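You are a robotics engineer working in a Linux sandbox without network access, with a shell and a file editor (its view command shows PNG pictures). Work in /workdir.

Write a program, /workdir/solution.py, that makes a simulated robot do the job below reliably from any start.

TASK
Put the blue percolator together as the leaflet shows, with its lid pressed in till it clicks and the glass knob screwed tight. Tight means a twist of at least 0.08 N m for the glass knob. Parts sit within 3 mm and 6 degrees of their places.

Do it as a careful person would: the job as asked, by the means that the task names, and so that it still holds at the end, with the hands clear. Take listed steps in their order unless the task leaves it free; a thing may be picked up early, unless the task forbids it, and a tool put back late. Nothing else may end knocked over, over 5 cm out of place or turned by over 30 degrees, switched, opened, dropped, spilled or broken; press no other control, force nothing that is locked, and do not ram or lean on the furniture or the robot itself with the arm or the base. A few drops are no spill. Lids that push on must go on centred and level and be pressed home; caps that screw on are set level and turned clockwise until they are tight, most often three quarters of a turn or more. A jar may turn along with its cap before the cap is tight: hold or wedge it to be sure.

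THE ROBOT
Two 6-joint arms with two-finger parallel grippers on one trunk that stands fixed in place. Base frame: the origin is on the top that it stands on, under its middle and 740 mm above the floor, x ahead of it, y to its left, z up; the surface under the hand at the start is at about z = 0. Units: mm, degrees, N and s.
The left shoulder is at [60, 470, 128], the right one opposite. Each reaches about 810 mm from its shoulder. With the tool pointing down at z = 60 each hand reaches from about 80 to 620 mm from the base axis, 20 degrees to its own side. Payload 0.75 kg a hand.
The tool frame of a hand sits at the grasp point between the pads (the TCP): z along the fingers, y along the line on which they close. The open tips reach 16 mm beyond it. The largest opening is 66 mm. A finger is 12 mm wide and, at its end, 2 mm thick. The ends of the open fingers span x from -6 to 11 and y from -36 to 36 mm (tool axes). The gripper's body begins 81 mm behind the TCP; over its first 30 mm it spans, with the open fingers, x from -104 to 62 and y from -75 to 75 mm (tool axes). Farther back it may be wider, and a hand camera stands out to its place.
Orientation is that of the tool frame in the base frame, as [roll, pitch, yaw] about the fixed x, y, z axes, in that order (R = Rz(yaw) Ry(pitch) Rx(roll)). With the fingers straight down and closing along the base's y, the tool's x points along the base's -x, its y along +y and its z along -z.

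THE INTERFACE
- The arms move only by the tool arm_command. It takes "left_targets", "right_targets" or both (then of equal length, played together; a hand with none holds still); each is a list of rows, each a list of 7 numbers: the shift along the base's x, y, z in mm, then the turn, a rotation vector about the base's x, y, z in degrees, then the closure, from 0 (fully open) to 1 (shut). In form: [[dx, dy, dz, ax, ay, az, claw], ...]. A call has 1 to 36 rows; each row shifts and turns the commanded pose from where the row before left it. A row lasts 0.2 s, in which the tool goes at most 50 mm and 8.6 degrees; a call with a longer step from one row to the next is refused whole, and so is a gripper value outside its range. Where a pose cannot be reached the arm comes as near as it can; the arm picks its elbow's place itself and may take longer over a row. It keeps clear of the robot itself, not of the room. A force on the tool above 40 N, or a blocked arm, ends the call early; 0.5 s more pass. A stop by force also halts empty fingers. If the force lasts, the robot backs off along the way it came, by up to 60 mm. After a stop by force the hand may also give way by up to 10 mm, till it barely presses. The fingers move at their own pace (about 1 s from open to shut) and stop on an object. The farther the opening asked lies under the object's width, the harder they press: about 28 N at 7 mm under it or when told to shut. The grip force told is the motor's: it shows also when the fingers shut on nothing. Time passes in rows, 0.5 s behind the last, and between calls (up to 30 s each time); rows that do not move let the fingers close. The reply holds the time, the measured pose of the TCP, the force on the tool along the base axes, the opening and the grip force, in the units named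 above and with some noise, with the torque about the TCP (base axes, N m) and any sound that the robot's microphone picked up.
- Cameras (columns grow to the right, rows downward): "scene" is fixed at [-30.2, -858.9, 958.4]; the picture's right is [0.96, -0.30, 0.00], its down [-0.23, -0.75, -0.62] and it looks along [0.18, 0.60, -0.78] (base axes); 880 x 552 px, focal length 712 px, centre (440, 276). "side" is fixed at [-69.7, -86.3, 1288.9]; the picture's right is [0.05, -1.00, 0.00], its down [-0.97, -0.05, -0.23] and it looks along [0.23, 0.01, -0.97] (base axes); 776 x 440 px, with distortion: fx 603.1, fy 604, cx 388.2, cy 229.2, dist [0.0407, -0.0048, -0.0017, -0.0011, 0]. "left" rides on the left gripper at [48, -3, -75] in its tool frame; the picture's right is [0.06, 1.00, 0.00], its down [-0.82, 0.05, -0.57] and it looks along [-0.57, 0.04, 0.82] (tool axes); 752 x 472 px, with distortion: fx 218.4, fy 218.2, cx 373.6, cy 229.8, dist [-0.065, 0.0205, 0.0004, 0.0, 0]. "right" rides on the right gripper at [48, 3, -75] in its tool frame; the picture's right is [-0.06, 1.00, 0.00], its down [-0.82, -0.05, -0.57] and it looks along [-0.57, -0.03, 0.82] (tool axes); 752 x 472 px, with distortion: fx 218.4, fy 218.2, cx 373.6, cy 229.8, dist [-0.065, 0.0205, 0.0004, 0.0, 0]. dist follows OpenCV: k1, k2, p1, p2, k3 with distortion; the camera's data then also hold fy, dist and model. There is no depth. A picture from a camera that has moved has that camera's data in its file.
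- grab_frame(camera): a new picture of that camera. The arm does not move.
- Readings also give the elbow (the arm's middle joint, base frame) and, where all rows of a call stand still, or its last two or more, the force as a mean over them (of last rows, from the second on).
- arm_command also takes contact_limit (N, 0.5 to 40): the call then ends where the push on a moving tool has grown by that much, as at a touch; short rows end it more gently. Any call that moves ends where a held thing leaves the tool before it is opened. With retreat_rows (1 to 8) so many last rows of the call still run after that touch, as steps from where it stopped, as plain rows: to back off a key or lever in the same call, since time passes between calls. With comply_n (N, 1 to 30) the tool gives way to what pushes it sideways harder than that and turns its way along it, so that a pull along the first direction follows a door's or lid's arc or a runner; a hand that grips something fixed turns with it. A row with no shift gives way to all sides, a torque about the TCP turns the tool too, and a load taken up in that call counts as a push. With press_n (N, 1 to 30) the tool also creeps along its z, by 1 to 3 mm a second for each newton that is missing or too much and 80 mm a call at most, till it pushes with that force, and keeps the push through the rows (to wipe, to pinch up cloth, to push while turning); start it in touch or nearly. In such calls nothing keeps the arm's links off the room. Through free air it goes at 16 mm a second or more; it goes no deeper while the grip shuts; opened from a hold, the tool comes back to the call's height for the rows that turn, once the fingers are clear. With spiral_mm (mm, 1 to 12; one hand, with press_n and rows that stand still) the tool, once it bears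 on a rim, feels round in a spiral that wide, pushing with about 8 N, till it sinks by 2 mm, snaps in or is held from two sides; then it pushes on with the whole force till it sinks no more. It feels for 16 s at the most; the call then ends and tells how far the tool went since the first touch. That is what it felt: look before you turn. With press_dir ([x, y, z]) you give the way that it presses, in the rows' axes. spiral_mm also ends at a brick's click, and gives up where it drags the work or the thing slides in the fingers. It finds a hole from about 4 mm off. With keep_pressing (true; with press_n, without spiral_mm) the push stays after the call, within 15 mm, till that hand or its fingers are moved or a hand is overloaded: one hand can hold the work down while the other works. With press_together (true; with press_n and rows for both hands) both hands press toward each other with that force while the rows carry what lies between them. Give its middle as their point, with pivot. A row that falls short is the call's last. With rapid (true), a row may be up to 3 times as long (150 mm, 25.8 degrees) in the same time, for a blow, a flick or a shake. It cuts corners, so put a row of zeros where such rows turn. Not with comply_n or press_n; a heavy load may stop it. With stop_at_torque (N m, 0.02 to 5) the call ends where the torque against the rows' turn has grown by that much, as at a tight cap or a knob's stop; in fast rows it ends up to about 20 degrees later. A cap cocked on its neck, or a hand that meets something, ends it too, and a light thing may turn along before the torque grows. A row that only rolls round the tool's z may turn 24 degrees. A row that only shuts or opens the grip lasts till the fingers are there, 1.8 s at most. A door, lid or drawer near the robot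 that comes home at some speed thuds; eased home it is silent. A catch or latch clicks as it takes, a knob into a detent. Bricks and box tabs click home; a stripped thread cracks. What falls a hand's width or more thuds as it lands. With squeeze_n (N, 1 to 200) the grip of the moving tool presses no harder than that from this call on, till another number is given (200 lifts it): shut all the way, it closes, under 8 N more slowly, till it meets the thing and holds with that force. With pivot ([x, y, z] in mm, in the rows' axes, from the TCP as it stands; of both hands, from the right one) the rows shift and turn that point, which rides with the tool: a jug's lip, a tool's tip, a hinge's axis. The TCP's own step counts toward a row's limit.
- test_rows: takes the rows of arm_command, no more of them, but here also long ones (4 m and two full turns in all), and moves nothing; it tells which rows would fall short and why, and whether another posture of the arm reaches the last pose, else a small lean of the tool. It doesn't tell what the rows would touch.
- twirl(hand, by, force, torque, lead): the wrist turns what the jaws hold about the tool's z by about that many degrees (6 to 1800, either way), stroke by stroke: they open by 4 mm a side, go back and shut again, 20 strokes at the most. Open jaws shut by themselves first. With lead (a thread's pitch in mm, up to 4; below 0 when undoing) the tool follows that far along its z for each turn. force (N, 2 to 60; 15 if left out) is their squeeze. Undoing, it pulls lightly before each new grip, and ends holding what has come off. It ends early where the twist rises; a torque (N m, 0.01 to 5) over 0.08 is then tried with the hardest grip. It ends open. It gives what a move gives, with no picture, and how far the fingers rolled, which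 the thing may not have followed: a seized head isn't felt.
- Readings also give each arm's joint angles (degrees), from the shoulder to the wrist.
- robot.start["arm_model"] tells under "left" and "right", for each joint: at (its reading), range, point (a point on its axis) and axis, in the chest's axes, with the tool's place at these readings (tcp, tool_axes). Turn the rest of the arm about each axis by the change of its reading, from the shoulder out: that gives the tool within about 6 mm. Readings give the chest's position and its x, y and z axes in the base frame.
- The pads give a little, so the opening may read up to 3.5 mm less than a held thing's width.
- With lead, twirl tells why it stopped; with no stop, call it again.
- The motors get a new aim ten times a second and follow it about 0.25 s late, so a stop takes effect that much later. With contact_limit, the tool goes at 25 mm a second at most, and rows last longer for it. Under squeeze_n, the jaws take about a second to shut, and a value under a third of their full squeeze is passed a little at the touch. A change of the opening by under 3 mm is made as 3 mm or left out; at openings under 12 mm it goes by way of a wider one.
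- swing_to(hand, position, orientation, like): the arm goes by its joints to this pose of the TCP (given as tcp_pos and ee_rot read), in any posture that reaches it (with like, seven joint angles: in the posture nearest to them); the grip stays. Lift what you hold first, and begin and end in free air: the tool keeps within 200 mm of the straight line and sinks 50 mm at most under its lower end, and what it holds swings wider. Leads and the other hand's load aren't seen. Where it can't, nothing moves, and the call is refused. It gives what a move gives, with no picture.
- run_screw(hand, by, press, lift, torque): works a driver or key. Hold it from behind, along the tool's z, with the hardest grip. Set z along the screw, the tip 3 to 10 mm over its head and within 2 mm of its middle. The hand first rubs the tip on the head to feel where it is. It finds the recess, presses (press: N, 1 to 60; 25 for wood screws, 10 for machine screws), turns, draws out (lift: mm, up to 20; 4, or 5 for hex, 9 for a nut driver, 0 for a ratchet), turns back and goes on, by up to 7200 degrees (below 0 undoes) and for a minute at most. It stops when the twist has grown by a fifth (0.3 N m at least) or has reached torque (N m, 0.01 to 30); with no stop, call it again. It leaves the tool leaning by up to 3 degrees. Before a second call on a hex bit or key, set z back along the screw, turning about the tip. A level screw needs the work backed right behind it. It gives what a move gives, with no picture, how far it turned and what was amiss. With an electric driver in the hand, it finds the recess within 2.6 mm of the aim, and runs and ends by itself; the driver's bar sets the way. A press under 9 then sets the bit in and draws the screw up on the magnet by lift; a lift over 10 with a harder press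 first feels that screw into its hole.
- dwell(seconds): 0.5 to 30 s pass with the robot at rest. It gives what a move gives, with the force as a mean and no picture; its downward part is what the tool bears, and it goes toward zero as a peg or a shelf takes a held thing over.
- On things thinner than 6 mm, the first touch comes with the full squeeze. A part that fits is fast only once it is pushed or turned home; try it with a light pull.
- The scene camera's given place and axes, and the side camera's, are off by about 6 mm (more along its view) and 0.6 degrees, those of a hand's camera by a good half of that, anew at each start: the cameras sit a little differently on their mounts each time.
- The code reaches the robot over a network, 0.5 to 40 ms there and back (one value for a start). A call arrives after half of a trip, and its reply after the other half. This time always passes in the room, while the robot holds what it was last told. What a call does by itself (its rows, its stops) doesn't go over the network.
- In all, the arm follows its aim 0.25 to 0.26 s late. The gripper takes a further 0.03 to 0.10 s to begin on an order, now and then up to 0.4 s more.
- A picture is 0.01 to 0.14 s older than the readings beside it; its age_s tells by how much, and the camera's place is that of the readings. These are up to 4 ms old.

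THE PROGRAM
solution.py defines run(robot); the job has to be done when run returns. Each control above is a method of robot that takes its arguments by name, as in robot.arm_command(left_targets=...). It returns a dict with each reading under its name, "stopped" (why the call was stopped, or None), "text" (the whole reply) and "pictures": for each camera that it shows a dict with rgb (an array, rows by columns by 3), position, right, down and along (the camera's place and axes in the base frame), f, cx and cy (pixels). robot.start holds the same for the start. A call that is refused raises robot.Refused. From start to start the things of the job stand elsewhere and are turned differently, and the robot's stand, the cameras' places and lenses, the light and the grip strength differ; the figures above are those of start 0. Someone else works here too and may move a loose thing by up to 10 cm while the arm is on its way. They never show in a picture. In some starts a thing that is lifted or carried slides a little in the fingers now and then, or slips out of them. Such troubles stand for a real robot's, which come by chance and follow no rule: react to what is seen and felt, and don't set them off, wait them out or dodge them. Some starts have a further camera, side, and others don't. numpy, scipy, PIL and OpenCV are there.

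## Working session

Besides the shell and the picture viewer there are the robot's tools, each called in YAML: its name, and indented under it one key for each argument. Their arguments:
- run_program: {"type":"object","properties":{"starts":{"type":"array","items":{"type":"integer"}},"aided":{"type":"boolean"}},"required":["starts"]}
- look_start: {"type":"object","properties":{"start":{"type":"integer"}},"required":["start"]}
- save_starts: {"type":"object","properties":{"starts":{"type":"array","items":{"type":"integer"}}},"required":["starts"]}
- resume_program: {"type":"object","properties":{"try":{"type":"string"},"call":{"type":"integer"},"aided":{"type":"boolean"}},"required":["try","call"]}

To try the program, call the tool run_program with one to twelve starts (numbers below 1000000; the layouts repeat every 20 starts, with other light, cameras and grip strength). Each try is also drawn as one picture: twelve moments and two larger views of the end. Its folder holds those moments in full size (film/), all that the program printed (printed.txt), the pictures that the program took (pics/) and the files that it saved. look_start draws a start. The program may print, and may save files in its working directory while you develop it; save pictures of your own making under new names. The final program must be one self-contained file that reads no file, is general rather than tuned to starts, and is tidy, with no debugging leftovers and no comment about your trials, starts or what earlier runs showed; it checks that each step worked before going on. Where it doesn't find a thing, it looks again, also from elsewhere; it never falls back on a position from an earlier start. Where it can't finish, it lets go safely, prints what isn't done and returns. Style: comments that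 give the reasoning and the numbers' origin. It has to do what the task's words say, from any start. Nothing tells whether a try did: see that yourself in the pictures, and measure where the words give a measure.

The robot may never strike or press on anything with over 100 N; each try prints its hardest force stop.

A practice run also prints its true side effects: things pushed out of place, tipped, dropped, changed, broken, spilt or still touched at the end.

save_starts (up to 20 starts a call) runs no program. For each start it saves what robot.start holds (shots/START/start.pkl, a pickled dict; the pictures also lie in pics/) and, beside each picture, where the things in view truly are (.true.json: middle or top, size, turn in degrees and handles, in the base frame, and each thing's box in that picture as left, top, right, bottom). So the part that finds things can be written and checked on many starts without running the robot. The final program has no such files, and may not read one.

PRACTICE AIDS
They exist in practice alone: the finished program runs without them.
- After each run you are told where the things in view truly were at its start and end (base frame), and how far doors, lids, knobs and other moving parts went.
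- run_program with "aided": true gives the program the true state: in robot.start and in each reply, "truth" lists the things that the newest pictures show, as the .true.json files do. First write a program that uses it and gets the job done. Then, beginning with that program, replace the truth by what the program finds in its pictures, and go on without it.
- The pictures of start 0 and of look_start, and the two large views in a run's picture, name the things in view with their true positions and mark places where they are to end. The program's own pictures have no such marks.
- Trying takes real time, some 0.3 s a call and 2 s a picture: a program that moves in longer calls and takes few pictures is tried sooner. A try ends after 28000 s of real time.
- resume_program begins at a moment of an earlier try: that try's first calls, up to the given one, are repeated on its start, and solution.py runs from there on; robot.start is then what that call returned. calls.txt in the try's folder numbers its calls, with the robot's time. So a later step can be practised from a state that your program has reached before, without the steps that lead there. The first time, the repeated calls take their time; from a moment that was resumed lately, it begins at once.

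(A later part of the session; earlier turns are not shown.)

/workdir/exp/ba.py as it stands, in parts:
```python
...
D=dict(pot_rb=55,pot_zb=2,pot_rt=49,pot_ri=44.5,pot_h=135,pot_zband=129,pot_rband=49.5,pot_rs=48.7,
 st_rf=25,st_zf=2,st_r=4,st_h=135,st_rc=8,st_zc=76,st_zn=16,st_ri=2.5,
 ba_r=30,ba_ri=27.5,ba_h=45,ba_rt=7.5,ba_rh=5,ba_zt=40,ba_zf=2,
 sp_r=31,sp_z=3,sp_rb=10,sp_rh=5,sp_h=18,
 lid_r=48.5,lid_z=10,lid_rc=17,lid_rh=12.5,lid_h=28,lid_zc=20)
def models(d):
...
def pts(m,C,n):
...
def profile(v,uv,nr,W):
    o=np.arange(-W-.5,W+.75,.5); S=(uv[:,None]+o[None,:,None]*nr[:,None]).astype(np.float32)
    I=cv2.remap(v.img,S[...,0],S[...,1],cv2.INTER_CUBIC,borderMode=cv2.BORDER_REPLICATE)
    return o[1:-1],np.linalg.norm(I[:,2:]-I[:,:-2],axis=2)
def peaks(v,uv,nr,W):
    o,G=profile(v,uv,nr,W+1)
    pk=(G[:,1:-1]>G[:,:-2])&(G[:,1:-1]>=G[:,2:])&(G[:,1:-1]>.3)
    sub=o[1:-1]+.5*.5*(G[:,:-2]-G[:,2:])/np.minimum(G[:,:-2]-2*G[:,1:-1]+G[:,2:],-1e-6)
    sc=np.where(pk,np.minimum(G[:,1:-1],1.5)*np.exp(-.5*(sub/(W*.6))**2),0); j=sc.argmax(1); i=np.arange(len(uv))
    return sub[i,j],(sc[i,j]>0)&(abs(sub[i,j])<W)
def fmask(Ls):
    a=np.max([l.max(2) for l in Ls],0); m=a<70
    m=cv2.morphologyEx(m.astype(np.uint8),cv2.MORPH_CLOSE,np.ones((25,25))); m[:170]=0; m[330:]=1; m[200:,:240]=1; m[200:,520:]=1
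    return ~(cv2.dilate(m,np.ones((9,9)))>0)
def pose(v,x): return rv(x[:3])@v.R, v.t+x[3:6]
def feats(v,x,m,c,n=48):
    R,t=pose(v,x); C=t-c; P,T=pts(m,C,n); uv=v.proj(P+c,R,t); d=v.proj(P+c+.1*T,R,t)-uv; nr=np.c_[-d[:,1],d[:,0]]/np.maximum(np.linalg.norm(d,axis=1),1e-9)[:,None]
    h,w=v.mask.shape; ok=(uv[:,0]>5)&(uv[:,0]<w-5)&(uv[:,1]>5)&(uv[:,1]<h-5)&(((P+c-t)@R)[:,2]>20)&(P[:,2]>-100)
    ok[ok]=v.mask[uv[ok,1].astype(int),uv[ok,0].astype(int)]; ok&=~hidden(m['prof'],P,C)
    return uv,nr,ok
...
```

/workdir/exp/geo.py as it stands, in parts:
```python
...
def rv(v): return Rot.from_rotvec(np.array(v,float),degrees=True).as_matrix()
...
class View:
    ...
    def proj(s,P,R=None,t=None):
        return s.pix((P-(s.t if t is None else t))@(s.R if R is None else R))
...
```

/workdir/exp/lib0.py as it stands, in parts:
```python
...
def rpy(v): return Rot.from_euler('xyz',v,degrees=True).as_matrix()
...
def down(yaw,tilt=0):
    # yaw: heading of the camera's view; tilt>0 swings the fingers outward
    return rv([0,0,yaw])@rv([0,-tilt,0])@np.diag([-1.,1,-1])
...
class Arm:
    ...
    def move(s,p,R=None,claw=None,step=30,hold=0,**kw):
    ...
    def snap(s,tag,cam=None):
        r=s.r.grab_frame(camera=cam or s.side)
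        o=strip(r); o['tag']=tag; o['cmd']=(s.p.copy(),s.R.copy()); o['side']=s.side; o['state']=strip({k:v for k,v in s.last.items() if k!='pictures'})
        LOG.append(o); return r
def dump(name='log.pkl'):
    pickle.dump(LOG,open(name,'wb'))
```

```bash
cd /workdir; python3 -c "import matplotlib; print(matplotlib.__version__)"; python3 -c "import cv2,scipy,numpy; print(cv2.__version__,scipy.__version__,numpy.__version__)"; pip list 2>/dev/null | head -30
cat > exp/kin.py <<'EOF'
import numpy as np
from scipy.spatial.transform import Rotation as Rot
def Rx(a): c,s=np.cos(np.radians(a)),np.sin(np.radians(a)); return np.array([[1,0,0],[0,c,-s],[0,s,c]])
def Ry(a): c,s=np.cos(np.radians(a)),np.sin(np.radians(a)); return np.array([[c,0,s],[0,1,0],[-s,0,c]])
def Rz(a): c,s=np.cos(np.radians(a)),np.sin(np.radians(a)); return np.array([[c,-s,0],[s,c,0],[0,0,1]])
SH={'left':np.array([60,470.,128]),'right':np.array([60,-470.,128])}
def qs(side,j):
    q=np.array(j,float)[[0,1,3,4,5,6]]
    return q*([-1,1,1,-1,1,-1] if side=='left' else 1)
def fk(side,q,full=False):
    R1=Rz(q[0]); R2=R1@Ry(q[1]); e=SH[side]+R2@[59.55,0,300]; R3=R2@Ry(q[2]); w=e+R3@[0,0,300]
    R4=R3@Rz(q[3]); R5=R4@Ry(q[4]); R6=R5@Rz(q[5]); p=w+R6@[0,0,199.8]
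    if full: return p,R6,[SH[side],SH[side],e,e,w,w],[np.array([0,0,1.]),R1[:,1],R1[:,1],R3[:,2],R4[:,1],R5[:,2]]
    return p,R6
def ik(side,p,R):
    w=p-R[:,2]*199.8-SH[side]; q1=np.degrees(np.arctan2(w[1],w[0])); r=np.hypot(w[0],w[1]); d=np.linalg.norm(w); l1=np.hypot(59.55,300); a0=np.degrees(np.arctan2(59.55,300))
    b=np.degrees(np.arccos(np.clip((d*d-l1*l1-9e4)/(600*l1),-1,1))); g=np.degrees(np.arccos(np.clip((d*d+l1*l1-9e4)/(2*d*l1),-1,1)))
    q2=np.degrees(np.arctan2(r,w[2]))-g-a0; q3=b+a0
    M=(Rz(q1)@Ry(q2+q3)).T@R
    return np.array([q1,q2,q3,np.degrees(np.arctan2(M[1,2],M[0,2])),np.degrees(np.arccos(np.clip(M[2,2],-1,1))),np.degrees(np.arctan2(M[2,1],-M[2,0]))])
EOF
python3 -c "
import sys; sys.path.insert(0,'exp')
from kin import *; from geo import rpy; import pickle
np.set_printoptions(precision=2,suppress=True,linewidth=200)
S=pickle.load(open('runs/004_start8/steps.pkl','rb')); sd='right'
for i,(p,R,st) in enumerate(S):
    q=qs(sd,st[sd+'_joint angles']); pr=np.array(st[sd+'_tcp_pos']); qr=ik(sd,pr,rpy(st[sd+'_ee_rot'])); qc=ik(sd,p,R)
    if i<30 or 48<=i<62 or i>=72: print(i,(p-S[0][0]).round(1),'err',pr-p,'dq',qr-qc,'fk',fk(sd,q)[0]-pr if i%10==0 else '',st[sd+'_ft_force'])
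"
```

```text
4.12.0 1.16.1 2.3.5
0 [0. 0. 0.] err [ 0.5  -2.02 -1.  ] dq [-0.56  0.14  0.06  0.4   0.4  -0.66] fk [-0.05 -0.08  0.31] [2.6, 4.6, 2.8]
1 [0.5 0.9 0. ] err [ 0.12 -2.3  -0.8 ] dq [-0.52 -0.08  0.23  0.4   0.25 -0.62] fk  [0.7, 1.4, 2.9]
2 [1.  1.8 0. ] err [-0.36 -3.08 -0.9 ] dq [-0.51 -0.25  0.42  0.4   0.24 -0.61] fk  [-0.1, 1.3, 1.2]
3 [1.4 2.6 0. ] err [-0.83 -3.96 -0.8 ] dq [-0.51 -0.44  0.58  0.4   0.26 -0.61] fk  [-0.7, -2.6, -0.5]
4 [1.9 3.5 0. ] err [-1.41 -4.54 -1.6 ] dq [-0.47 -0.5   0.79  0.4   0.21 -0.57] fk  [-3.2, -4.2, -2.0]
5 [2.4 4.4 0. ] err [-1.29 -4.82 -2.6 ] dq [-0.51 -0.43  0.93  0.4   0.11 -0.61] fk  [-2.9, -5.8, -2.6]
6 [1.9 3.5 0. ] err [-0.81 -3.84 -2.6 ] dq [-0.5  -0.23  0.73  0.4   0.1  -0.6 ] fk  [-1.5, -2.2, 0.5]
7 [1.4 2.6 0. ] err [-0.43 -2.96 -2.6 ] dq [-0.49 -0.05  0.55  0.4   0.1  -0.59] fk  [0.3, 0.3, -1.3]
8 [1.  1.8 0. ] err [-0.06 -1.98 -2.6 ] dq [-0.46  0.15  0.36  0.4   0.09 -0.66] fk  [0.2, 0.2, 1.3]
9 [0.5 0.9 0. ] err [ 0.32 -1.2  -2.7 ] dq [-0.45  0.31  0.22  0.4   0.07 -0.65] fk  [3.5, 6.2, 2.9]
10 [0. 0. 0.] err [-0.   -1.12 -3.1 ] dq [-0.39  0.38  0.24  0.4   0.08 -0.59] fk [-0.02  0.2  -0.1 ] [5.2, 6.2, 2.6]
11 [-0.5 -0.9  0. ] err [ 0.37 -0.34 -2.5 ] dq [-0.38  0.45  0.05  0.4   0.1  -0.58] fk  [4.1, 6.2, 2.3]
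12 [-1.  -1.8  0. ] err [ 0.15 -0.86 -2.9 ] dq [-0.39  0.36  0.22  0.4   0.02 -0.59] fk  [4.7, 6.1, 2.4]
13 [-1.4 -2.6  0. ] err [-0.28 -0.78 -2.7 ] dq [-0.31  0.33  0.21  0.4   0.06 -0.51] fk  [3.9, 6.3, 2.7]
14 [-1.9 -3.5  0. ] err [-0.  -0.3 -2.7] dq [-0.31  0.43  0.11  0.4   0.05 -0.51] fk  [3.3, 5.5, 2.2]
15 [-2.4 -4.4  0. ] err [ 0.38 -0.12 -1.8 ] dq [-0.36  0.34  0.03  0.4   0.03 -0.57] fk  [4.2, 7.7, 1.5]
16 [-2.9 -5.3  0. ] err [ 0.55  0.26 -1.9 ] dq [-0.36  0.42 -0.02  0.4   0.01 -0.56] fk  [3.9, 7.2, 2.2]
17 [-3.3 -6.2  0. ] err [-0.27 -0.76 -2.8 ] dq [-0.31  0.34  0.23  0.4   0.04 -0.51] fk  [5.1, 6.0, 2.6]
18 [-2.9 -5.3  0. ] err [-0.75 -1.74 -3.  ] dq [-0.32  0.14  0.46  0.4   0.01 -0.52] fk  [2.7, 2.7, -0.6]
19 [-2.4 -4.4  0. ] err [-1.32 -2.62 -3.  ] dq [-0.3  -0.06  0.64  0.4   0.02 -0.51] fk  [0.5, 1.2, -0.9]
20 [-1.9 -3.5  0. ] err [-1.8 -3.5 -3. ] dq [-0.3  -0.25  0.82  0.4   0.03 -0.51] fk [ 0.29 -0.06 -0.04] [-0.5, -2.1, -1.9]
21 [-1.4 -2.6  0. ] err [-2.18 -4.18 -2.6 ] dq [-0.3  -0.41  0.89  0.4   0.12 -0.5 ] fk  [-1.5, -3.7, -3.0]
22 [-1.  -1.8  0. ] err [-1.85 -3.76 -1.8 ] dq [-0.32 -0.47  0.79  0.4   0.08 -0.52] fk  [-2.7, -4.8, -2.4]
23 [-0.5 -0.9  0. ] err [-2.03 -4.24 -1.8 ] dq [-0.33 -0.57  0.89  0.4   0.08 -0.54] fk  [-2.5, -5.6, -1.5]
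24 [-1.4 -0.4  0. ] err [-1.15 -3.52 -1.7 ] dq [-0.42 -0.44  0.74  0.4  -0.01 -0.62] fk  [-1.5, -4.7, -2.5]
25 [-2.2  0.1  0. ] err [-0.97 -3.39 -1.5 ] dq [-0.44 -0.41  0.68  0.4   0.03 -0.64] fk  [-3.0, -5.3, -2.6]
26 [-3.1  0.5  0. ] err [-0.99 -3.47 -1.7 ] dq [-0.44 -0.42  0.73  0.41 -0.01 -0.64] fk  [-0.9, -1.9, -0.7]
27 [-4.  1.  0.] err [-1.21 -3.44 -1.6 ] dq [-0.4  -0.44  0.73  0.41  0.01 -0.5 ] fk  [-1.0, -2.9, -3.2]
28 [-4.9  1.5  0. ] err [-1.23 -3.22 -1.4 ] dq [-0.37 -0.41  0.66  0.41  0.04 -0.47] fk  [0.4, -2.1, -0.4]
29 [-5.8  2.   0. ] err [-0.35 -3.7  -1.4 ] dq [-0.57 -0.41  0.66  0.41  0.04 -0.67] fk  [-0.8, -1.2, 0.5]
48 [-0.5 -0.9  1. ] err [-1.33 -3.04 -2.5 ] dq [-0.34 -0.35  0.82  0.4  -0.16 -0.54] fk  [-1.9, -4.8, -2.8]
49 [-0.5 -0.9  2. ] err [-1.23 -2.64 -3.  ] dq [-0.32 -0.32  0.89  0.4  -0.36 -0.52] fk  [-2.3, -5.1, -3.9]
50 [-0.5 -0.9  3. ] err [-1.23 -3.14 -3.1 ] dq [-0.37 -0.27  0.86  0.4  -0.18 -0.57] fk [-0.09 -0.12  0.27] [-1.8, -2.6, -3.8]
51 [-0.5 -0.9  4. ] err [-0.73 -2.64 -2.6 ] dq [-0.41 -0.23  0.72  0.4  -0.19 -0.61] fk  [-1.3, -4.6, -3.6]
52 [-0.5 -0.9  5. ] err [-1.13 -2.74 -2.9 ] dq [-0.35 -0.27  0.82  0.4  -0.24 -0.55] fk  [-1.3, -4.1, -5.0]
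53 [-0.5 -0.9  6. ] err [-1.33 -3.04 -3.7 ] dq [-0.34 -0.19  0.9   0.4  -0.2  -0.54] fk  [-1.9, -2.8, -5.1]
54 [-0.5 -0.9  5. ] err [-1.33 -3.04 -2.7 ] dq [-0.34 -0.22  0.73  0.4  -0.01 -0.54] fk  [-1.9, -1.9, -2.8]
55 [-0.5 -0.9  4. ] err [-1.33 -3.04 -1.7 ] dq [-0.34 -0.24  0.56  0.4   0.18 -0.54] fk  [-1.4, -2.8, -1.4]
56 [-0.5 -0.9  3. ] err [-1.13 -2.74 -0.7 ] dq [-0.35 -0.27  0.39  0.4   0.28 -0.54] fk  [-0.4, -1.5, 0.3]
57 [-0.5 -0.9  2. ] err [-1.13 -2.04  0.3 ] dq [-0.28 -0.32  0.24  0.4   0.28 -0.48] fk  [0.7, 1.3, 1.7]
58 [-0.5 -0.9  1. ] err [-0.63 -1.44  1.3 ] dq [-0.31 -0.33  0.07  0.4   0.27 -0.51] fk  [0.0, 0.9, 3.3]
59 [-0.5 -0.9  0. ] err [-0.53 -1.34  1.8 ] dq [-0.32 -0.39  0.02  0.41  0.27 -0.52] fk  [0.9, 1.7, 3.8]
60 [-0.5 -0.9 -1. ] err [-0.63 -1.04  1.7 ] dq [-0.27 -0.41  0.06  0.41  0.15 -0.48] fk [-0.08 -0.08 -0.02] [0.6, 0.9, 3.8]
61 [-0.5 -0.9 -2. ] err [-0.63 -1.24  1.6 ] dq [-0.29 -0.44  0.11  0.41  0.13 -0.5 ] fk  [0.6, 0.1, 4.1]
72 [-0.5 -0.9  0. ] err [-2.13 -2.64 -3.4 ] dq [-0.09 -0.39  1.03  0.3  -0.44 -0.28] fk  [-1.6, -4.4, -4.3]
73 [-0.5 -0.9  0. ] err [-2.13 -2.64 -3.4 ] dq [-0.09 -0.39  1.03  0.3  -0.44 -0.28] fk  [-1.7, -4.2, -4.3]
74 [-0.5 -0.9  0. ] err [-2.13 -2.64 -3.4 ] dq [-0.09 -0.39  1.03  0.3  -0.44 -0.28] fk  [-1.4, -4.5, -3.9]
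75 [-0.5 -0.9  0. ] err [-2.13 -2.64 -3.4 ] dq [-0.09 -0.39  1.03  0.3  -0.44 -0.28] fk  [-1.7, -4.6, -3.3]
76 [-0.5 -0.9  0. ] err [-2.13 -2.64 -3.4 ] dq [-0.09 -0.39  1.03  0.3  -0.44 -0.28] fk  [-1.4, -4.3, -3.3]
77 [-0.5 -0.9  0. ] err [-2.13 -2.64 -3.4 ] dq [-0.09 -0.39  1.03  0.3  -0.44 -0.28] fk  [-1.4, -4.8, -4.3]
78 [-10.9 -25.4  -2.1] err [-0.51 -0.45 -2.03] dq [-0.03  0.21  0.19  0.1   0.02  0.13] fk  [3.2, 5.2, 2.5]
79 [-21.1  -8.5  12.5] err [-1.27 -3.48 -2.21] dq [-0.16 -0.69  0.99 -0.02 -0.33 -0.2 ] fk  [-2.6, -3.8, -4.5]
80 [35.2 -5.4  8.1] err [-2.48 -2.27 -1.84] dq [-0.46 -0.2   0.63  0.79  0.25 -0.35] fk [ 0.3  -0.1   0.03] [-4.0, -4.2, -3.0]
81 [11.3 27.8 12.2] err [-1.37 -3.02 -1.47] dq [-0.19 -0.52  0.87  0.17 -0.24 -0.37] fk  [-2.8, -7.2, -3.2]
82 [32.7 12.5 16.7] err [ 0.64 -0.04 -1.39] dq [-0.52  0.76 -0.58  0.72  0.91 -0.79] fk  [3.7, 6.6, 2.6]
83 [31.2 -5.9  5.2] err [-1.66 -2.4  -0.63] dq [-0.45 -0.34  0.34  0.82  0.18 -0.82] fk  [-2.2, -6.3, -3.5]
84 [15.7 26.7 24.3] err [-0.69 -2.57 -4.79] dq [-0.29  0.24  0.58  0.31  0.17 -0.76] fk  [1.7, 2.6, -1.6]
85 [39.5 32.2 19.1] err [-2.38 -1.58 -1.37] dq [-0.2  -0.11  0.5   0.63  0.2   0.03] fk  [-3.5, -6.0, -3.6]
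86 [ 16.1 -26.9  22.6] err [-0.91  1.18 -1.01] dq [-0.16  0.46 -0.28  0.61  0.29 -0.47] fk  [4.0, 7.0, 4.0]
87 [ 2.7  2.2 31.4] err [-0.29 -2.26 -1.72] dq [-0.22 -0.35  0.68  0.13 -0.29 -0.38] fk  [-1.6, -5.9, -4.0]
88 [ 24.5 -23.1   0.5] err [ 0.34 -0.59 -1.34] dq [-0.35  0.59 -0.25  0.28  0.62 -0.39] fk  [4.7, 5.1, 2.8]
89 [-51.7  47.7  37.4] err [ 0.06 -2.85 -3.07] dq [ 0.15 -0.27  0.89 -0.37 -0.23 -0.  ] fk  [-0.7, -6.0, -5.1]
90 [10.3 41.7 25.5] err [-1.64 -2.97 -3.31] dq [ 0.13 -0.39  1.05 -0.07 -0.35  0.07] fk [-0.01  0.04 -0.17] [-1.8, -6.7, -5.0]
91 [-2.  33.8 25.2] err [ 0.55  1.57 -3.46] dq [-0.08  0.56  0.07  0.09 -0.35 -0.25] fk  [2.9, 8.0, 1.2]
92 [-24.4  40.1  39.2] err [-1.15 -1.84 -2.11] dq [ 0.29 -0.09  0.52 -0.32  0.03  0.05] fk  [-2.2, -7.0, -4.8]
93 [-38.8  57.7  40.5] err [ 0.39 -2.06 -1.75] dq [ 0.04  0.03  0.4  -0.3   0.17 -0.07] fk  [-1.4, -5.4, -3.0]
94 [24.2 14.9 32.3] err [ 1.18  0.79 -4.17] dq [-0.33  0.74  0.    0.3  -0.08 -0.48] fk  [2.9, 8.0, 2.5]
95 [-49.7  51.4  -1. ] err [ 2.18 -0.33 -3.45] dq [-0.06  1.01 -0.42 -0.55  0.71  0.09] fk  [3.0, 7.7, 2.3]
96 [27.2 19.4 11.8] err [-0.16 -2.61 -1.39] dq [-0.45 -0.12  0.47  0.35  0.07 -0.45] fk  [-3.7, -5.9, -3.3]
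97 [10.7 30.7 24.8] err [ 1.63 -0.84 -3.82] dq [-0.32  0.51  0.2  -0.02 -0.02 -0.49] fk  [3.9, 7.8, 3.1]
98 [22.1  2.1 37.7] err [ 0.83  0.62 -2.  ] dq [-0.26  0.75 -0.38  0.28  0.47 -0.26] fk  [3.4, 6.3, 3.1]
99 [-16.8  15.    0.8] err [-0.35 -1.44 -2.8 ] dq [ 0.05  0.3   0.16 -0.16  0.32 -0.18] fk  [2.6, 6.4, 2.9]
100 [ 5.8 40.3  4.2] err [-0.42 -3.39 -2.78] dq [-0.02 -0.38  0.95 -0.2  -0.32 -0.26] fk [-0.17  0.09  0.16] [-2.4, -6.8, -3.9]
101 [-17.6  44.2  13.2] err [ 1.99 -2.19 -5.75] dq [-0.21  0.69  0.38 -0.42  0.18 -0.44] fk  [2.0, 2.7, -2.7]Traceback (most recent call last):
  File "<string>", line 1, in <module>
    import matplotlib; print(matplotlib.__version__)
    ^^^^^^^^^^^^^^^^^
ModuleNotFoundError: No module named 'matplotlib'
```

```bash
cd /workdir; cat > exp/cal.py <<'EOF'
import sys; sys.path.insert(0,'exp')
from ba import *; from kin import *
D.update(pot_rb=55,pot_zb=3.3,pot_rt=47.6,pot_ri=43.8,pot_zband=130.6,pot_rband=47.65,pot_rs=47,st_zf=3.5,st_r=4.2,st_rc=8.8,st_zc=74.6,ba_ri=27.4,ba_rh=4.55,sp_z=4,sp_rh=4.7,lid_z=7.8,lid_rc=16.8,lid_rh=11.75)
np.set_printoptions(precision=2,suppress=True,linewidth=200)
run=sys.argv[1]
L=pickle.load(open(f'runs/{run}/log.pkl','rb')); sd=L[0]['side']
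T={t['name']:np.array([*t['centre'][:2],0]) for l in L for t in l['truth']}
V=[View(list(l['pictures'].values())[0]) for l in L]
m=fmask([v.rgb for v in V])
for v in V: v.mask=m
M=models(D); names=list(M); rng=np.random.default_rng(0); X=[]
def search(v,x,near,sigs):
    for sig in sigs:
        F=[feats(v,x,M[n],T[n]) for n in near]; oks=[f[2] for f in F]; uv=np.vstack([f[0][f[2]] for f in F]); nr=np.vstack([f[1][f[2]] for f in F])
        o,G=profile(v,uv,nr,40); G=np.minimum(G,1.5); G=cv2.GaussianBlur(G,(0,0),sigmaX=1+3*sig,sigmaY=.01); J=[]
        for k in range(6):
            y=x.copy(); y[k]+=.1; J.append(((np.vstack([feats(v,y,M[n],T[n])[0][ok] for n,ok in zip(near,oks)])-uv)*nr).sum(1)/.1)
        J=np.array(J); dx=rng.normal(size=(12000,6))*np.array([1.5,1.5,1.5,8,8,8])*sig
        s=G[np.arange(len(uv)),np.clip(np.round((dx@J+40)*2).astype(int),0,G.shape[1]-1)].sum(1); x=x+dx[s.argmax()]
    return x
x=np.zeros(6)
for i,v in enumerate(V):
    near=[n for n in M if np.linalg.norm(T[n]+[0,0,40]-v.t)<520]
    x=search(v,np.median(X,0) if X else x,near,(1,1,.5,.5,.25,.12,.06) if i<2 else (.5,.3,.2,.12,.06)); X.append(x)
z=np.r_[np.concatenate(X),np.zeros(10)]; nv=6*len(V)
for W in (3,2,1.5,1.2):
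    Tc={n:T[n]+[*z[nv+2*j:][:2],0] for j,n in enumerate(names)}; obs=[]
    for a,v in enumerate(V):
        for n in names:
            if np.linalg.norm(T[n]+[0,0,40]-v.t)>600: continue
            uv,nr,ok=feats(v,z[6*a:6*a+6],M[n],Tc[n])
            if ok.sum()<20: continue
            off,g=peaks(v,uv[ok],nr[ok],W); idx=np.where(ok)[0][g]; obs.append((a,a,n,idx,uv[idx]+off[g,None]*nr[idx],nr[idx]))
    pr=np.r_[np.tile([4,4,4,15,15,15],len(V)),[1,1]+[.3]*8]
    def res(z):
        Tc={n:T[n]+[*z[nv+2*j:][:2],0] for j,n in enumerate(names)}; r=[]
        for a,i,n,idx,q,nr in obs:
            R,t=pose(V[i],z[6*a:6*a+6]); P,_=pts(M[n],t-Tc[n],48); r.append(((V[i].proj(P[idx]+Tc[n],R,t)-q)*nr).sum(1))
        return np.concatenate(r)
    for it in range(3):
        r=res(z); J=np.zeros((len(r),len(z))); own=np.concatenate([[o[0]]*len(o[3]) for o in obs]).astype(int)
        for k in range(6):
            y=z.copy(); y[k:nv:6]+=.01; J[np.arange(len(r)),own*6+k]=(res(y)-r)/.01
        for k in range(nv,len(z)):
            y=z.copy(); y[k]+=.01; J[:,k]=(res(y)-r)/.01
        w=1/(1+(r/.4)**2)/.6**2; H=J.T@(J*w[:,None])+np.diag(1/pr**2); z=z-np.linalg.solve(H,J.T@(w*r)+z/pr**2)
print(np.median(abs(r)),z[nv:])
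out=[]
for a,v in enumerate(V):
    st=L[a]['state']; x=z[6*a:6*a+6]; Rt=rpy(st[sd+'_ee_rot']); p=np.array(st[sd+'_tcp_pos'])
    out.append(dict(x=x,H=H[6*a:6*a+6,6*a:6*a+6],R=v.R,t=v.t,q=ik(sd,p,Rt),qc=ik(sd,*L[a]['cmd']),p=p,Rt=Rt,side=sd))
pickle.dump(out,open(f'tmp/cal_{run}.pkl','wb'))
EOF
export OMP_NUM_THREADS=1; (python3 exp/cal.py 004_start8; python3 exp/cal.py 004_start2) & (python3 exp/cal.py 004_start7; python3 exp/cal.py 004_start16); wait
cat > exp/cal2.py <<'EOF'
import sys; sys.path.insert(0,'exp')
from geo import *; from kin import *
np.set_printoptions(precision=2,suppress=True,linewidth=200)
for run in ['004_start8','004_start2']:
    C=pickle.load(open(f'tmp/cal_{run}.pkl','rb'))
    for a,c in enumerate(C):
        x=c['x']; dp=rv(x[:3])@(c['p']-c['t'])+c['t']+x[3:]-c['p']
        if a<12 or a%2==0: print(a,'rot',x[:3],'dp',dp,'sd',np.sqrt(np.diag(np.linalg.inv(c['H'])))[:3],'q',c['q'].round(0),'lag',c['q']-c['qc'])
EOF
python3 exp/cal2.py
```

```text
0.18085839125838732 [-2.04 -0.14  0.32 -0.46 -0.28  0.36  0.    0.    0.16  0.06]
0.22907710914159884 [ 1.2  -0.47 -0.58 -1.18  0.36  1.05 -0.04  0.22  0.23 -0.08]
0.21772486729162904 [ 1.09  1.11 -0.41 -0.29 -0.09  0.85  0.4   0.29 -0.01 -0.88]
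0.22406224541173758 [ 1.63 -0.48  0.06 -0.16  0.08 -0.44  0.02  0.44 -0.3   0.24]
0 rot [-0.44 -2.32  1.81] dp [1.61 4.08 6.08] sd [0.03 0.04 0.03] q [ 61. -13. 113.   0.  81.  -1.] lag [-0.51 -0.43  0.93  0.4   0.11 -0.61]
1 rot [-0.43 -2.33  1.81] dp [1.57 4.12 6.34] sd [0.03 0.04 0.03] q [ 61. -13. 113.   0.  81.  -1.] lag [-0.38  0.45  0.05  0.4   0.1  -0.58]
2 rot [-0.4  -2.36  1.78] dp [1.76 4.03 6.29] sd [0.03 0.04 0.03] q [ 61. -15. 114.   0.  81.  -1.] lag [-0.31  0.34  0.23  0.4   0.04 -0.51]
3 rot [-0.43 -2.32  1.8 ] dp [1.57 4.05 6.11] sd [0.03 0.04 0.03] q [ 61. -14. 114.   0.  81.  -1.] lag [-0.33 -0.57  0.89  0.4   0.08 -0.54]
4 rot [-0.41 -2.33  1.79] dp [1.74 4.02 6.09] sd [0.03 0.04 0.03] q [ 62. -14. 114.   0.  81.   1.] lag [-0.57 -0.41  0.66  0.41  0.04 -0.67]
5 rot [-0.43 -2.3   1.79] dp [1.59 4.13 6.2 ] sd [0.03 0.04 0.03] q [ 61. -14. 114.   0.  81.  -0.] lag [-0.31 -0.39  0.69  0.4   0.01 -0.41]
6 rot [-0.47 -2.33  1.78] dp [1.59 4.   6.26] sd [0.03 0.04 0.03] q [ 60. -14. 114.   0.  81.  -1.] lag [-0.16 -0.39  0.68  0.4   0.02 -0.26]
7 rot [-0.44 -2.3   1.77] dp [1.77 3.91 6.21] sd [0.03 0.04 0.03] q [ 61. -14. 114.   0.  81.  -1.] lag [-0.36 -0.37  0.64  0.4   0.03 -0.56]
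8 rot [-0.41 -2.35  1.77] dp [1.64 4.21 6.18] sd [0.03 0.04 0.02] q [ 61. -14. 113.   0.  82.  -1.] lag [-0.34 -0.19  0.9   0.4  -0.2  -0.54]
9 rot [-0.42 -2.34  1.76] dp [1.58 4.07 5.96] sd [0.02 0.04 0.02] q [ 61. -14. 113.   0.  81.  -1.] lag [-0.32 -0.39  0.02  0.41  0.27 -0.52]
10 rot [-0.39 -2.34  1.8 ] dp [1.37 4.05 6.24] sd [0.02 0.04 0.02] q [ 61. -14. 114.   0.  80.  -0.] lag [-0.19 -0.56  0.05  0.31  0.21 -0.38]
11 rot [-0.43 -2.32  1.81] dp [1.49 4.15 6.14] sd [0.03 0.04 0.03] q [ 61. -14. 114.   0.  80.  -0.] lag [-0.09 -0.39  1.03  0.3  -0.44 -0.28]
12 rot [-0.58 -2.52  1.68] dp [0.97 1.02 6.34] sd [0.02 0.04 0.02] q [ 56. -27. 126.   7.  68.  -9.] lag [-0.03  0.21  0.19  0.1   0.02  0.13]
14 rot [-0.92 -2.09  1.51] dp [1.52 0.79 5.33] sd [0.03 0.09 0.04] q [ 48. -14. 112.  11.  79. -52.] lag [-0.46 -0.2   0.63  0.79  0.25 -0.35]
16 rot [-0.7  -2.67  1.79] dp [-1.57  1.46  6.98] sd [0.03 0.08 0.03] q [ 57. -20. 117.   1.  65. -39.] lag [-0.52  0.76 -0.58  0.72  0.91 -0.79]
18 rot [-0.42 -2.45  1.72] dp [-0.11  3.56  7.21] sd [0.02 0.04 0.02] q [ 63. -14. 110.  -2.  76.  -1.] lag [-0.29  0.24  0.58  0.31  0.17 -0.76]
20 rot [-0.54 -2.21  1.83] dp [0.52 5.05 7.27] sd [0.05 0.07 0.05] q [ 62. -16. 112.  -8.  86. -19.] lag [-0.16  0.46 -0.28  0.61  0.29 -0.47]
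22 rot [-0.92 -2.08  1.55] dp [1.73 0.47 5.04] sd [0.03 0.09 0.04] q [ 46. -17. 117.  13.  78. -45.] lag [-0.35  0.59 -0.25  0.28  0.62 -0.39]
24 rot [-0.21 -2.37  1.91] dp [-0.19  5.92  7.14] sd [0.06 0.08 0.05] q [ 71.  -8. 103. -11.  84.  42.] lag [ 0.13 -0.39  1.05 -0.07 -0.35  0.07]
26 rot [-0.03 -2.57  0.68] dp [1.29 5.97 6.01] sd [0.15 0.1  3.6 ] q [ 70.  -9. 101.  -2.  90.  58.] lag [ 0.29 -0.09  0.52 -0.32  0.03  0.05]
28 rot [-0.49 -2.2   1.75] dp [-0.27  5.78  7.08] sd [0.03 0.05 0.03] q [ 64.  -8. 102.  -9.  88. -20.] lag [-0.33  0.74  0.    0.3  -0.08 -0.48]
30 rot [-0.47 -2.18  1.62] dp [1.56 5.03 5.4 ] sd [0.07 0.1  0.06] q [ 58.  -1.  98.   0.  95. -30.] lag [-0.45 -0.12  0.47  0.35  0.07 -0.45]
32 rot [-0.6  -2.5   1.66] dp [-0.54  4.    7.22] sd [0.04 0.09 0.04] q [ 61. -17. 109.  -5.  80. -21.] lag [-0.26  0.75 -0.38  0.28  0.47 -0.26]
34 rot [-0.14 -2.48  1.96] dp [-0.09  5.27  7.26] sd [0.05 0.06 0.04] q [ 70.  -9. 109. -10.  77.  44.] lag [-0.02 -0.38  0.95 -0.2  -0.32 -0.26]
0 rot [ 1.85 -2.58 -2.15] dp [ 2.73 -2.69 -1.55] sd [0.05 0.08 0.06] q [-65.   5.  93.  -1.  83.   0.] lag [ 0.34 -0.29  0.71 -0.8  -0.01  0.29]
1 rot [ 1.87 -2.54 -2.18] dp [ 2.91 -2.64 -1.91] sd [0.05 0.08 0.06] q [-65.   5.  93.  -1.  83.   0.] lag [ 0.33  0.79 -0.15 -0.8   0.26  0.27]
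2 rot [ 1.85 -2.57 -2.18] dp [ 3.05 -2.63 -1.72] sd [0.05 0.08 0.06] q [-65.   4.  95.  -1.  83.   0.] lag [ 0.35  0.79 -0.25 -0.8   0.27  0.3 ]
3 rot [ 1.84 -2.58 -2.16] dp [ 2.87 -2.71 -1.29] sd [0.05 0.08 0.06] q [-65.   4.  94.  -1.  83.   0.] lag [ 0.33 -0.32  0.64 -0.81 -0.02  0.28]
4 rot [ 1.85 -2.58 -2.13] dp [ 2.78 -2.66 -1.67] sd [0.05 0.08 0.06] q [-64.   4.  94.  -1.  83.   1.] lag [ 0.07 -0.34  0.57 -0.8  -0.02  0.02]
5 rot [ 1.86 -2.56 -2.14] dp [ 3.04 -2.72 -1.49] sd [0.05 0.08 0.06] q [-65.   4.  94.  -1.  83.   0.] lag [ 0.51 -0.28  0.34 -0.81  0.05  0.46]
6 rot [ 1.86 -2.58 -2.15] dp [ 3.01 -2.83 -1.51] sd [0.05 0.09 0.06] q [-66.   4.  94.  -1.  83.  -0.] lag [ 0.55 -0.31  0.36 -0.81  0.05  0.6 ]
7 rot [ 1.84 -2.56 -2.17] dp [ 3.05 -2.6  -1.72] sd [0.05 0.09 0.06] q [-65.   4.  94.  -1.  83.   0.] lag [ 0.28 -0.33  0.41 -0.81  0.03  0.23]
8 rot [ 1.85 -2.57 -2.13] dp [ 2.95 -2.66 -1.54] sd [0.05 0.09 0.06] q [-65.   4.  93.  -1.  84.   0.] lag [ 0.22 -0.14  0.47 -0.8  -0.13  0.16]
9 rot [ 1.83 -2.57 -2.15] dp [ 3.03 -2.44 -1.37] sd [0.05 0.08 0.06] q [-65.   4.  93.  -1.  83.   0.] lag [ 0.31 -0.31 -0.06 -0.81  0.28  0.26]
10 rot [ 1.83 -2.59 -2.16] dp [ 2.93 -2.53 -1.58] sd [0.05 0.08 0.06] q [-65.   4.  94.  -1.  82.   0.] lag [ 0.37 -0.51 -0.17 -0.81  0.38  0.33]
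11 rot [ 1.84 -2.55 -2.19] dp [ 3.03 -2.54 -1.58] sd [0.05 0.09 0.06] q [-65.   4.  94.  -1.  82.   0.] lag [ 0.36 -0.36  0.79 -0.81 -0.22  0.32]
12 rot [ 1.93 -2.79 -2.36] dp [ 2.82 -2.91 -0.23] sd [0.03 0.05 0.03] q [-68.  -9. 110.   6.  66.  -7.] lag [ 0.55  0.33 -0.22 -0.81  0.47  1.  ]
14 rot [ 1.62 -2.91 -2.09] dp [ 3.96 -3.73 -0.4 ] sd [0.03 0.07 0.05] q [-75.   3.  93.  10.  80. -47.] lag [-0.08 -0.64  0.83  0.04 -0.32  0.31]
16 rot [ 1.92 -2.96 -2.13] dp [ 2.69 -3.24 -1.76] sd [0.05 0.07 0.05] q [-68.  -2. 100.  -0.  65. -37.] lag [ 0.22  0.59 -0.13 -0.37  0.49  0.29]
18 rot [ 1.88 -2.79 -2.26] dp [ 2.2  -2.8  -2.35] sd [0.04 0.11 0.05] q [-64.   4.  91.  -3.  77.  -0.] lag [ 0.39  0.64  0.43 -0.67  0.36  0.41]
20 rot [ 1.72 -2.55 -2.09] dp [ 3.69 -2.12 -2.89] sd [0.06 0.1  0.07] q [-64.   2.  93.  -9.  87. -19.] lag [ 0.17  0.72 -0.33 -0.21  0.37 -0.13]
22 rot [ 1.78 -2.87 -2.23] dp [ 3.68 -3.89 -0.04] sd [0.05 0.08 0.07] q [-76.   0.  99.  12.  78. -39.] lag [ 0.37  0.16  0.35 -0.45 -0.17  0.83]
24 rot [ 1.76 -2.21 -1.91] dp [ 1.75 -1.82 -3.26] sd [0.04 0.11 0.05] q [-58.  11.  81. -12.  88.  40.] lag [ 0.79 -0.08  0.36 -1.03  0.61  0.9 ]
26 rot [ 1.98 -1.97 -1.86] dp [ 1.83 -2.02 -1.5 ] sd [0.05 0.08 0.04] q [-58.  10.  78.  -3.  95.  56.] lag [ 0.97  0.31 -0.41 -1.2   1.17  0.73]
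28 rot [ 1.69 -2.69 -1.81] dp [ 2.8  -2.48 -3.07] sd [0.06 0.13 0.09] q [-62.  10.  81. -10.  92. -20.] lag [ 0.48  0.89  0.12 -0.55 -0.07  0.58]
30 rot [ 1.91 -2.33 -1.91] dp [ 3.8  -3.35 -1.91] sd [0.03 0.07 0.03] q [-67.  17.  74.   0. 100. -28.] lag [ 0.23 -0.69  0.87  0.17 -0.32  0.47]
32 rot [ 1.79 -2.75 -1.96] dp [ 3.02 -2.85 -2.49] sd [0.06 0.09 0.07] q [-65.   1.  91.  -5.  81. -21.] lag [ 0.4   0.59  0.01 -0.33  0.28  0.27]
34 rot [ 1.87 -2.32 -2.22] dp [ 1.41 -1.76 -3.3 ] sd [0.03 0.11 0.04] q [-58.   8.  88. -11.  81.  42.] lag [ 0.49 -0.28  0.59 -0.96  0.52  0.21]
```

```bash
cd /workdir; cat > exp/cal3.py <<'EOF'
import sys; sys.path.insert(0,'exp')
from geo import *; from kin import *
np.set_printoptions(precision=2,suppress=True,linewidth=220)
def basis(c):
    # columns: twist (deg about base axes, mm at the camera) per unit parameter
    p,R,P,A=fk(c['side'],c['q'],True); t=c['t']; k=np.pi/180
    tw=lambda a,o: np.r_[a,np.cross(a,t-o)*k]
    B={}
    B['off']=[tw(a,o) for a,o in zip(A,P)]
    B['mount_t']=[np.r_[0,0,0,R[:,i]] for i in range(3)]
    B['mount_r']=[tw(R[:,i],t) for i in range(3)]
    ms=[(0.8,(P[1]+P[2])/2),(0.7,(P[2]+P[4])/2),(1.0,P[4]+R[:,2]*90)]
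    tau=lambda j,first: sum(np.dot(A[j],np.cross((x-P[j])/1000,[0,0,-9.8*m])) for m,x in ms[first:])
    B['sag']=[tw(A[1],P[1])*tau(1,0),tw(A[2],P[2])*tau(2,1),tw(A[3],P[3])*tau(3,2),tw(A[4],P[4])*tau(4,2)]
    B['base']=[tw(np.eye(3)[i],P[0]) for i in range(2)]+[np.r_[0,0,0,np.eye(3)[i]] for i in range(3)]
    B['len']=[np.r_[0,0,0,(P[2]-P[1])/306],np.r_[0,0,0,A[3]]]
    B['gain']=[tw(a,o)*(q-q0)/57.3 for a,o,q,q0 in zip(A,P,c['q'],[c['q1m'],0,100,0,80,0])]
    B['play']=[tw(a,o)*np.tanh(l/.2) for a,o,l in zip(A,P,c['q']-c['qc'])]
    return B
PR=dict(off=2,mount_t=3,mount_r=.3,sag=.5,base=1,len=1,gain=1,play=.3)
for run in ['004_start8','004_start2','004_start7','004_start16']:
    C=pickle.load(open(f'tmp/cal_{run}.pkl','rb'))[11:]
    for c in C: c['q1m']=C[0]['q'][0]
    Bs=[basis(c) for c in C]; print(run)
    for use in (['off','mount_t','mount_r'],['off','mount_t','mount_r','sag'],['off','mount_t','mount_r','sag','base','len'],['off','mount_t','mount_r','sag','gain'],['off','mount_t','mount_r','sag','play']):
        pr=np.concatenate([[PR[k]]*len(Bs[0][k]) for k in use]); w=np.ones(len(C))
        Js=[np.array(sum([b[k] for k in use],[])).T for b in Bs]
        Ws=[np.linalg.inv(np.linalg.inv(c['H'])+np.diag([.03]*3+[.1]*3)**2) for c in C]
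        for it in range(8):
            H=np.diag(1/pr**2)+sum(wi*J.T@W@J for J,W,wi in zip(Js,Ws,w)); th=np.linalg.solve(H,sum(wi*J.T@W@c['x'] for J,W,c,wi in zip(Js,Ws,C,w)))
            E=np.array([c['x']-J@th for J,c in zip(Js,C)]); chi=np.array([e@W@e for e,W in zip(E,Ws)]); w=1/(1+chi/20)
        print('  ',use[3:],'chi',np.median(chi).round(1),'res',np.median(abs(E),0)); print('       ',th)
EOF
python3 exp/cal3.py
```

```text
004_start8
   [] chi 17.4 res [0.08 0.1  0.03 0.14 0.28 0.27]
        [ 1.41  0.24  0.11 -2.21 -0.98 -0.03 -0.77  1.22 -7.95  0.03 -0.11 -0.  ]
   ['sag'] chi 17.6 res [0.07 0.11 0.03 0.13 0.34 0.31]
        [ 1.41  0.08 -0.22 -2.22 -1.04 -0.02 -0.81  1.18 -8.16  0.03 -0.09 -0.01  0.04  0.09 -0.15 -0.15]
   ['sag', 'base', 'len'] chi 2.4 res [0.02 0.04 0.02 0.17 0.1  0.11]
        [ 0.73  0.11  0.67 -2.   -1.04 -0.71 -1.04  0.28 -8.63 -0.24 -0.04 -0.01  0.01 -0.11 -0.12  0.02 -0.16 -0.48 -2.43  1.33 -0.8  -0.07  0.37]
   ['sag', 'gain'] chi 17.3 res [0.07 0.11 0.03 0.16 0.24 0.3 ]
        [ 1.42  0.44 -0.14 -2.23 -1.13 -0.01 -0.77  1.19 -8.57  0.01 -0.08 -0.01 -0.04  0.1   0.05  0.14 -0.06  0.23 -0.18  0.22  0.17 -0.01]
   ['sag', 'play'] chi 18.0 res [0.08 0.09 0.03 0.1  0.32 0.31]
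        [ 1.44  0.01 -0.6  -2.24 -1.02 -0.02 -0.79  1.15 -7.94  0.03 -0.05 -0.01  0.05  0.18 -0.12 -0.21  0.03 -0.01 -0.02  0.05 -0.02 -0.02]
004_start2
   [] chi 24.1 res [0.09 0.15 0.07 0.44 0.23 0.51]
        [-1.07  1.02 -0.72  2.81  0.51  0.84 -1.56 -1.07 -1.75 -0.15 -0.13  0.01]
   ['sag'] chi 15.7 res [0.07 0.16 0.1  0.45 0.23 0.43]
        [-1.08  1.49 -0.95  2.85  0.31  0.84 -1.49 -1.09 -2.78 -0.14 -0.11  0.01 -0.08  0.1  -0.6  -0.36]
   ['sag', 'base', 'len'] chi 6.4 res [0.03 0.08 0.04 0.29 0.16 0.21]
        [-0.74  0.74 -0.43  2.43  0.34  1.14 -1.42 -0.92 -0.44 -0.02 -0.11  0.04  0.02  0.1  -0.03 -0.28 -0.13 -0.7   0.01 -0.66 -0.39  1.6   1.74]
   ['sag', 'gain'] chi 13.3 res [0.06 0.14 0.08 0.33 0.16 0.46]
        [-1.06  0.4  -0.2   2.84  0.5   0.85 -1.55 -1.16 -1.52 -0.15 -0.11  0.02  0.11 -0.1  -0.06 -0.11  0.05 -0.22  0.78  0.31  0.45 -0.01]
   ['sag', 'play'] chi 14.3 res [0.07 0.17 0.07 0.39 0.21 0.34]
        [-1.06  1.5  -1.65  2.89  0.36  0.83 -1.43 -1.12 -2.61 -0.1  -0.12  0.01 -0.07  0.26 -0.57 -0.3  -0.04 -0.03  0.   -0.01 -0.04 -0.02]
004_start7
   [] chi 6.5 res [0.04 0.04 0.05 0.21 0.12 0.17]
        [ 0.03 -0.58  0.39  0.61 -0.83  2.89 -0.39  2.46  2.07 -0.14  0.22  0.04]
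   ['sag'] chi 6.3 res [0.05 0.05 0.06 0.19 0.11 0.2 ]
        [ 0.03 -0.64  1.53  0.6  -0.78  2.89 -0.39  2.46  2.35 -0.14  0.21  0.04  0.01 -0.3   0.13  0.34]
   ['sag', 'base', 'len'] chi 5.7 res [0.03 0.04 0.04 0.2  0.09 0.2 ]
        [-0.07  0.08  0.65  0.44 -0.88  2.79 -0.85  2.4   3.45 -0.07  0.33  0.05  0.04 -0.05  0.47  0.24  1.   -0.18 -1.85  0.01  0.48  0.51  0.42]
   ['sag', 'gain'] chi 6.7 res [0.05 0.05 0.05 0.17 0.14 0.19]
        [ 0.02 -0.12  0.52  0.61 -0.55  2.88 -0.68  2.51  3.61 -0.13  0.2   0.05 -0.11 -0.07 -0.08  0.18  0.38  0.97  0.18 -0.24 -0.06  0.01]
   ['sag', 'play'] chi 7.1 res [0.04 0.05 0.04 0.21 0.11 0.23]
        [ 0.03 -0.64  1.62  0.62 -0.78  2.87 -0.44  2.45  2.35 -0.13  0.2   0.05  0.01 -0.32  0.14  0.35  0.01  0.   -0.01 -0.01  0.   -0.03]
004_start16
   [] chi 7.4 res [0.03 0.05 0.02 0.21 0.06 0.26]
        [-0.39  0.25  0.07  0.54  0.47 -1.73  1.39  0.55 -3.18  0.01 -0.16 -0.04]
   ['sag'] chi 7.3 res [0.03 0.05 0.02 0.2  0.07 0.26]
        [-0.39  0.24 -0.06  0.54  0.45 -1.73  1.37  0.55 -3.31  0.   -0.15 -0.04  0.    0.04  0.   -0.13]
   ['sag', 'base', 'len'] chi 3.3 res [0.01 0.03 0.03 0.1  0.08 0.09]
        [-0.25  1.05  0.35  0.87  0.37 -1.62  1.07  0.74 -2.12 -0.05 -0.03 -0.04 -0.02 -0.04  0.24  0.07  0.44 -0.79  1.99 -1.77 -0.01  1.12  0.15]
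   ['sag', 'gain'] chi 7.2 res [0.03 0.05 0.02 0.17 0.06 0.27]
        [-0.39 -0.5   0.16  0.53  0.5  -1.73  1.2   0.57 -2.98 -0.   -0.15 -0.04  0.14 -0.02 -0.04  0.03  0.22 -0.74  0.   -0.01  0.03  0.02]
   ['sag', 'play'] chi 7.1 res [0.03 0.05 0.03 0.23 0.05 0.25]
        [-0.37  0.22 -0.16  0.55  0.45 -1.71  1.36  0.51 -3.29  0.02 -0.15 -0.04  0.01  0.06 -0.02 -0.14  0.02 -0.01  0.    0.01  0.02  0.02]
```

```bash
cd /workdir
cat > exp/e3.py <<'EOF'
def run(robot):
    L,R=Arm(robot,'left'),Arm(robot,'right')
    np.set_printoptions(precision=2,suppress=True)
    L.move([330,230,230],down(-40)); R.move([250,-330,260],down(30))
    for arm in (L,R):
        for c in (0,.15,.3,.5,.7,.85,1,0):
            arm.move(arm.p,claw=c,hold=2); print(c,arm.last[arm.side+'_finger_gap'],arm.last[arm.side+'_grasp_force'],arm.last['t']); arm.snap('gap')
    R.move([300,-150,290],down(70,45)); 
    for yaw in (-90,0,-180+20):
        L.move([330,100,230],down(yaw),hold=2); R.last=L.last; R.snap('body'); R.snap('body','scene')
    R.move([200,-220,250],down(125,45),hold=2); R.snap('mast')
    dump()
EOF
cat exp/lib0.py exp/e3.py > solution.py
```

```text
(no output)
```

run_program:
  starts: [9]
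  aided: true

```text
start 9: the program ran to its end; ended at 41 s after 46 calls; force stops 0; side effects: none; picture: runs/005_start9/film.png
truly, at the start (base frame, mm): percolator pot middle [317.0, -129.0, 68.0], turned -90.0 degrees; pump stem middle [212.0, 162.0, 68.0], turned -179.0 degrees; percolator basket middle [39.0, 110.0, 23.0], turned 40.0 degrees; spreader plate middle [336.0, 328.0, 9.0], turned -34.0 degrees; percolator lid middle [126.0, -183.0, 14.0], turned 138.0 degrees; glass knob middle [333.0, -544.0, 15.0], turned -39.0 degrees; leaflet middle [562.0, -371.0, 133.0], turned -86.0 degrees
truly, at the end (base frame, mm): percolator pot middle [317.0, -129.0, 68.0], turned -90.0 degrees; pump stem middle [212.0, 162.0, 68.0], turned -179.0 degrees; percolator basket middle [39.0, 110.0, 23.0], turned 40.0 degrees; spreader plate middle [336.0, 328.0, 9.0], turned -34.0 degrees; percolator lid middle [126.0, -183.0, 14.0], turned 138.0 degrees; glass knob middle [333.0, -544.0, 15.0], turned -39.0 degrees; leaflet middle [562.0, -371.0, 133.0], turned -86.0 degrees
0 65.9 0.1 4.8
0.15 56.2 0.0 6.1
0.3 46.0 0.0 7.5
0.5 33.1 0.1 8.8
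0.7 19.9 0.1 10.1
0.85 10.1 0.1 11.5
1 0.0 22.9 12.8
0 65.5 0.1 14.8
0 65.9 0.1 15.9
0.15 56.2 0.1 17.2
0.3 46.0 0.2 18.6
0.5 33.1 0.1 19.9
0.7 19.9 0.0 21.2
0.85 10.1 0.0 22.6
1 0.0 22.6 23.9
0 65.9 0.1 25.8
```

save_starts:
  starts: [20,21,22,23,24,25,26,27,28,29,130,131,132,133,134,135,136,137,138,139]

```text
shots/20: start.pkl, pics/000_scene.true.json, pics/000_right.true.json, pics/000_left.true.json, pics/000_side.true.json
shots/21: start.pkl, pics/000_scene.true.json, pics/000_right.true.json, pics/000_left.true.json, pics/000_side.true.json
shots/22: start.pkl, pics/000_scene.true.json, pics/000_right.true.json, pics/000_left.true.json, pics/000_side.true.json
shots/23: start.pkl, pics/000_scene.true.json, pics/000_right.true.json, pics/000_left.true.json, pics/000_side.true.json
shots/24: start.pkl, pics/000_scene.true.json, pics/000_right.true.json, pics/000_left.true.json, pics/000_side.true.json
shots/25: start.pkl, pics/000_scene.true.json, pics/000_right.true.json, pics/000_left.true.json, pics/000_side.true.json
shots/26: start.pkl, pics/000_scene.true.json, pics/000_right.true.json, pics/000_left.true.json, pics/000_side.true.json
shots/27: start.pkl, pics/000_scene.true.json, pics/000_right.true.json, pics/000_left.true.json, pics/000_side.true.json
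shots/28: start.pkl, pics/000_scene.true.json, pics/000_right.true.json, pics/000_left.true.json, pics/000_side.true.json
shots/29: start.pkl, pics/000_scene.true.json, pics/000_right.true.json, pics/000_left.true.json, pics/000_side.true.json
shots/130: start.pkl, pics/000_scene.true.json, pics/000_right.true.json, pics/000_left.true.json, pics/000_side.true.json
shots/131: start.pkl, pics/000_scene.true.json, pics/000_right.true.json, pics/000_left.true.json, pics/000_side.true.json
shots/132: start.pkl, pics/000_scene.true.json, pics/000_right.true.json, pics/000_left.true.json, pics/000_side.true.json
shots/133: start.pkl, pics/000_scene.true.json, pics/000_right.true.json, pics/000_left.true.json, pics/000_side.true.json
shots/134: start.pkl, pics/000_scene.true.json, pics/000_right.true.json, pics/000_left.true.json, pics/000_side.true.json
shots/135: start.pkl, pics/000_scene.true.json, pics/000_right.true.json, pics/000_left.true.json, pics/000_side.true.json
shots/136: start.pkl, pics/000_scene.true.json, pics/000_right.true.json, pics/000_left.true.json, pics/000_side.true.json
shots/137: start.pkl, pics/000_scene.true.json, pics/000_right.true.json, pics/000_left.true.json, pics/000_side.true.json
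shots/138: start.pkl, pics/000_scene.true.json, pics/000_right.true.json, pics/000_left.true.json, pics/000_side.true.json
shots/139: start.pkl, pics/000_scene.true.json, pics/000_right.true.json, pics/000_left.true.json, pics/000_side.true.json
```

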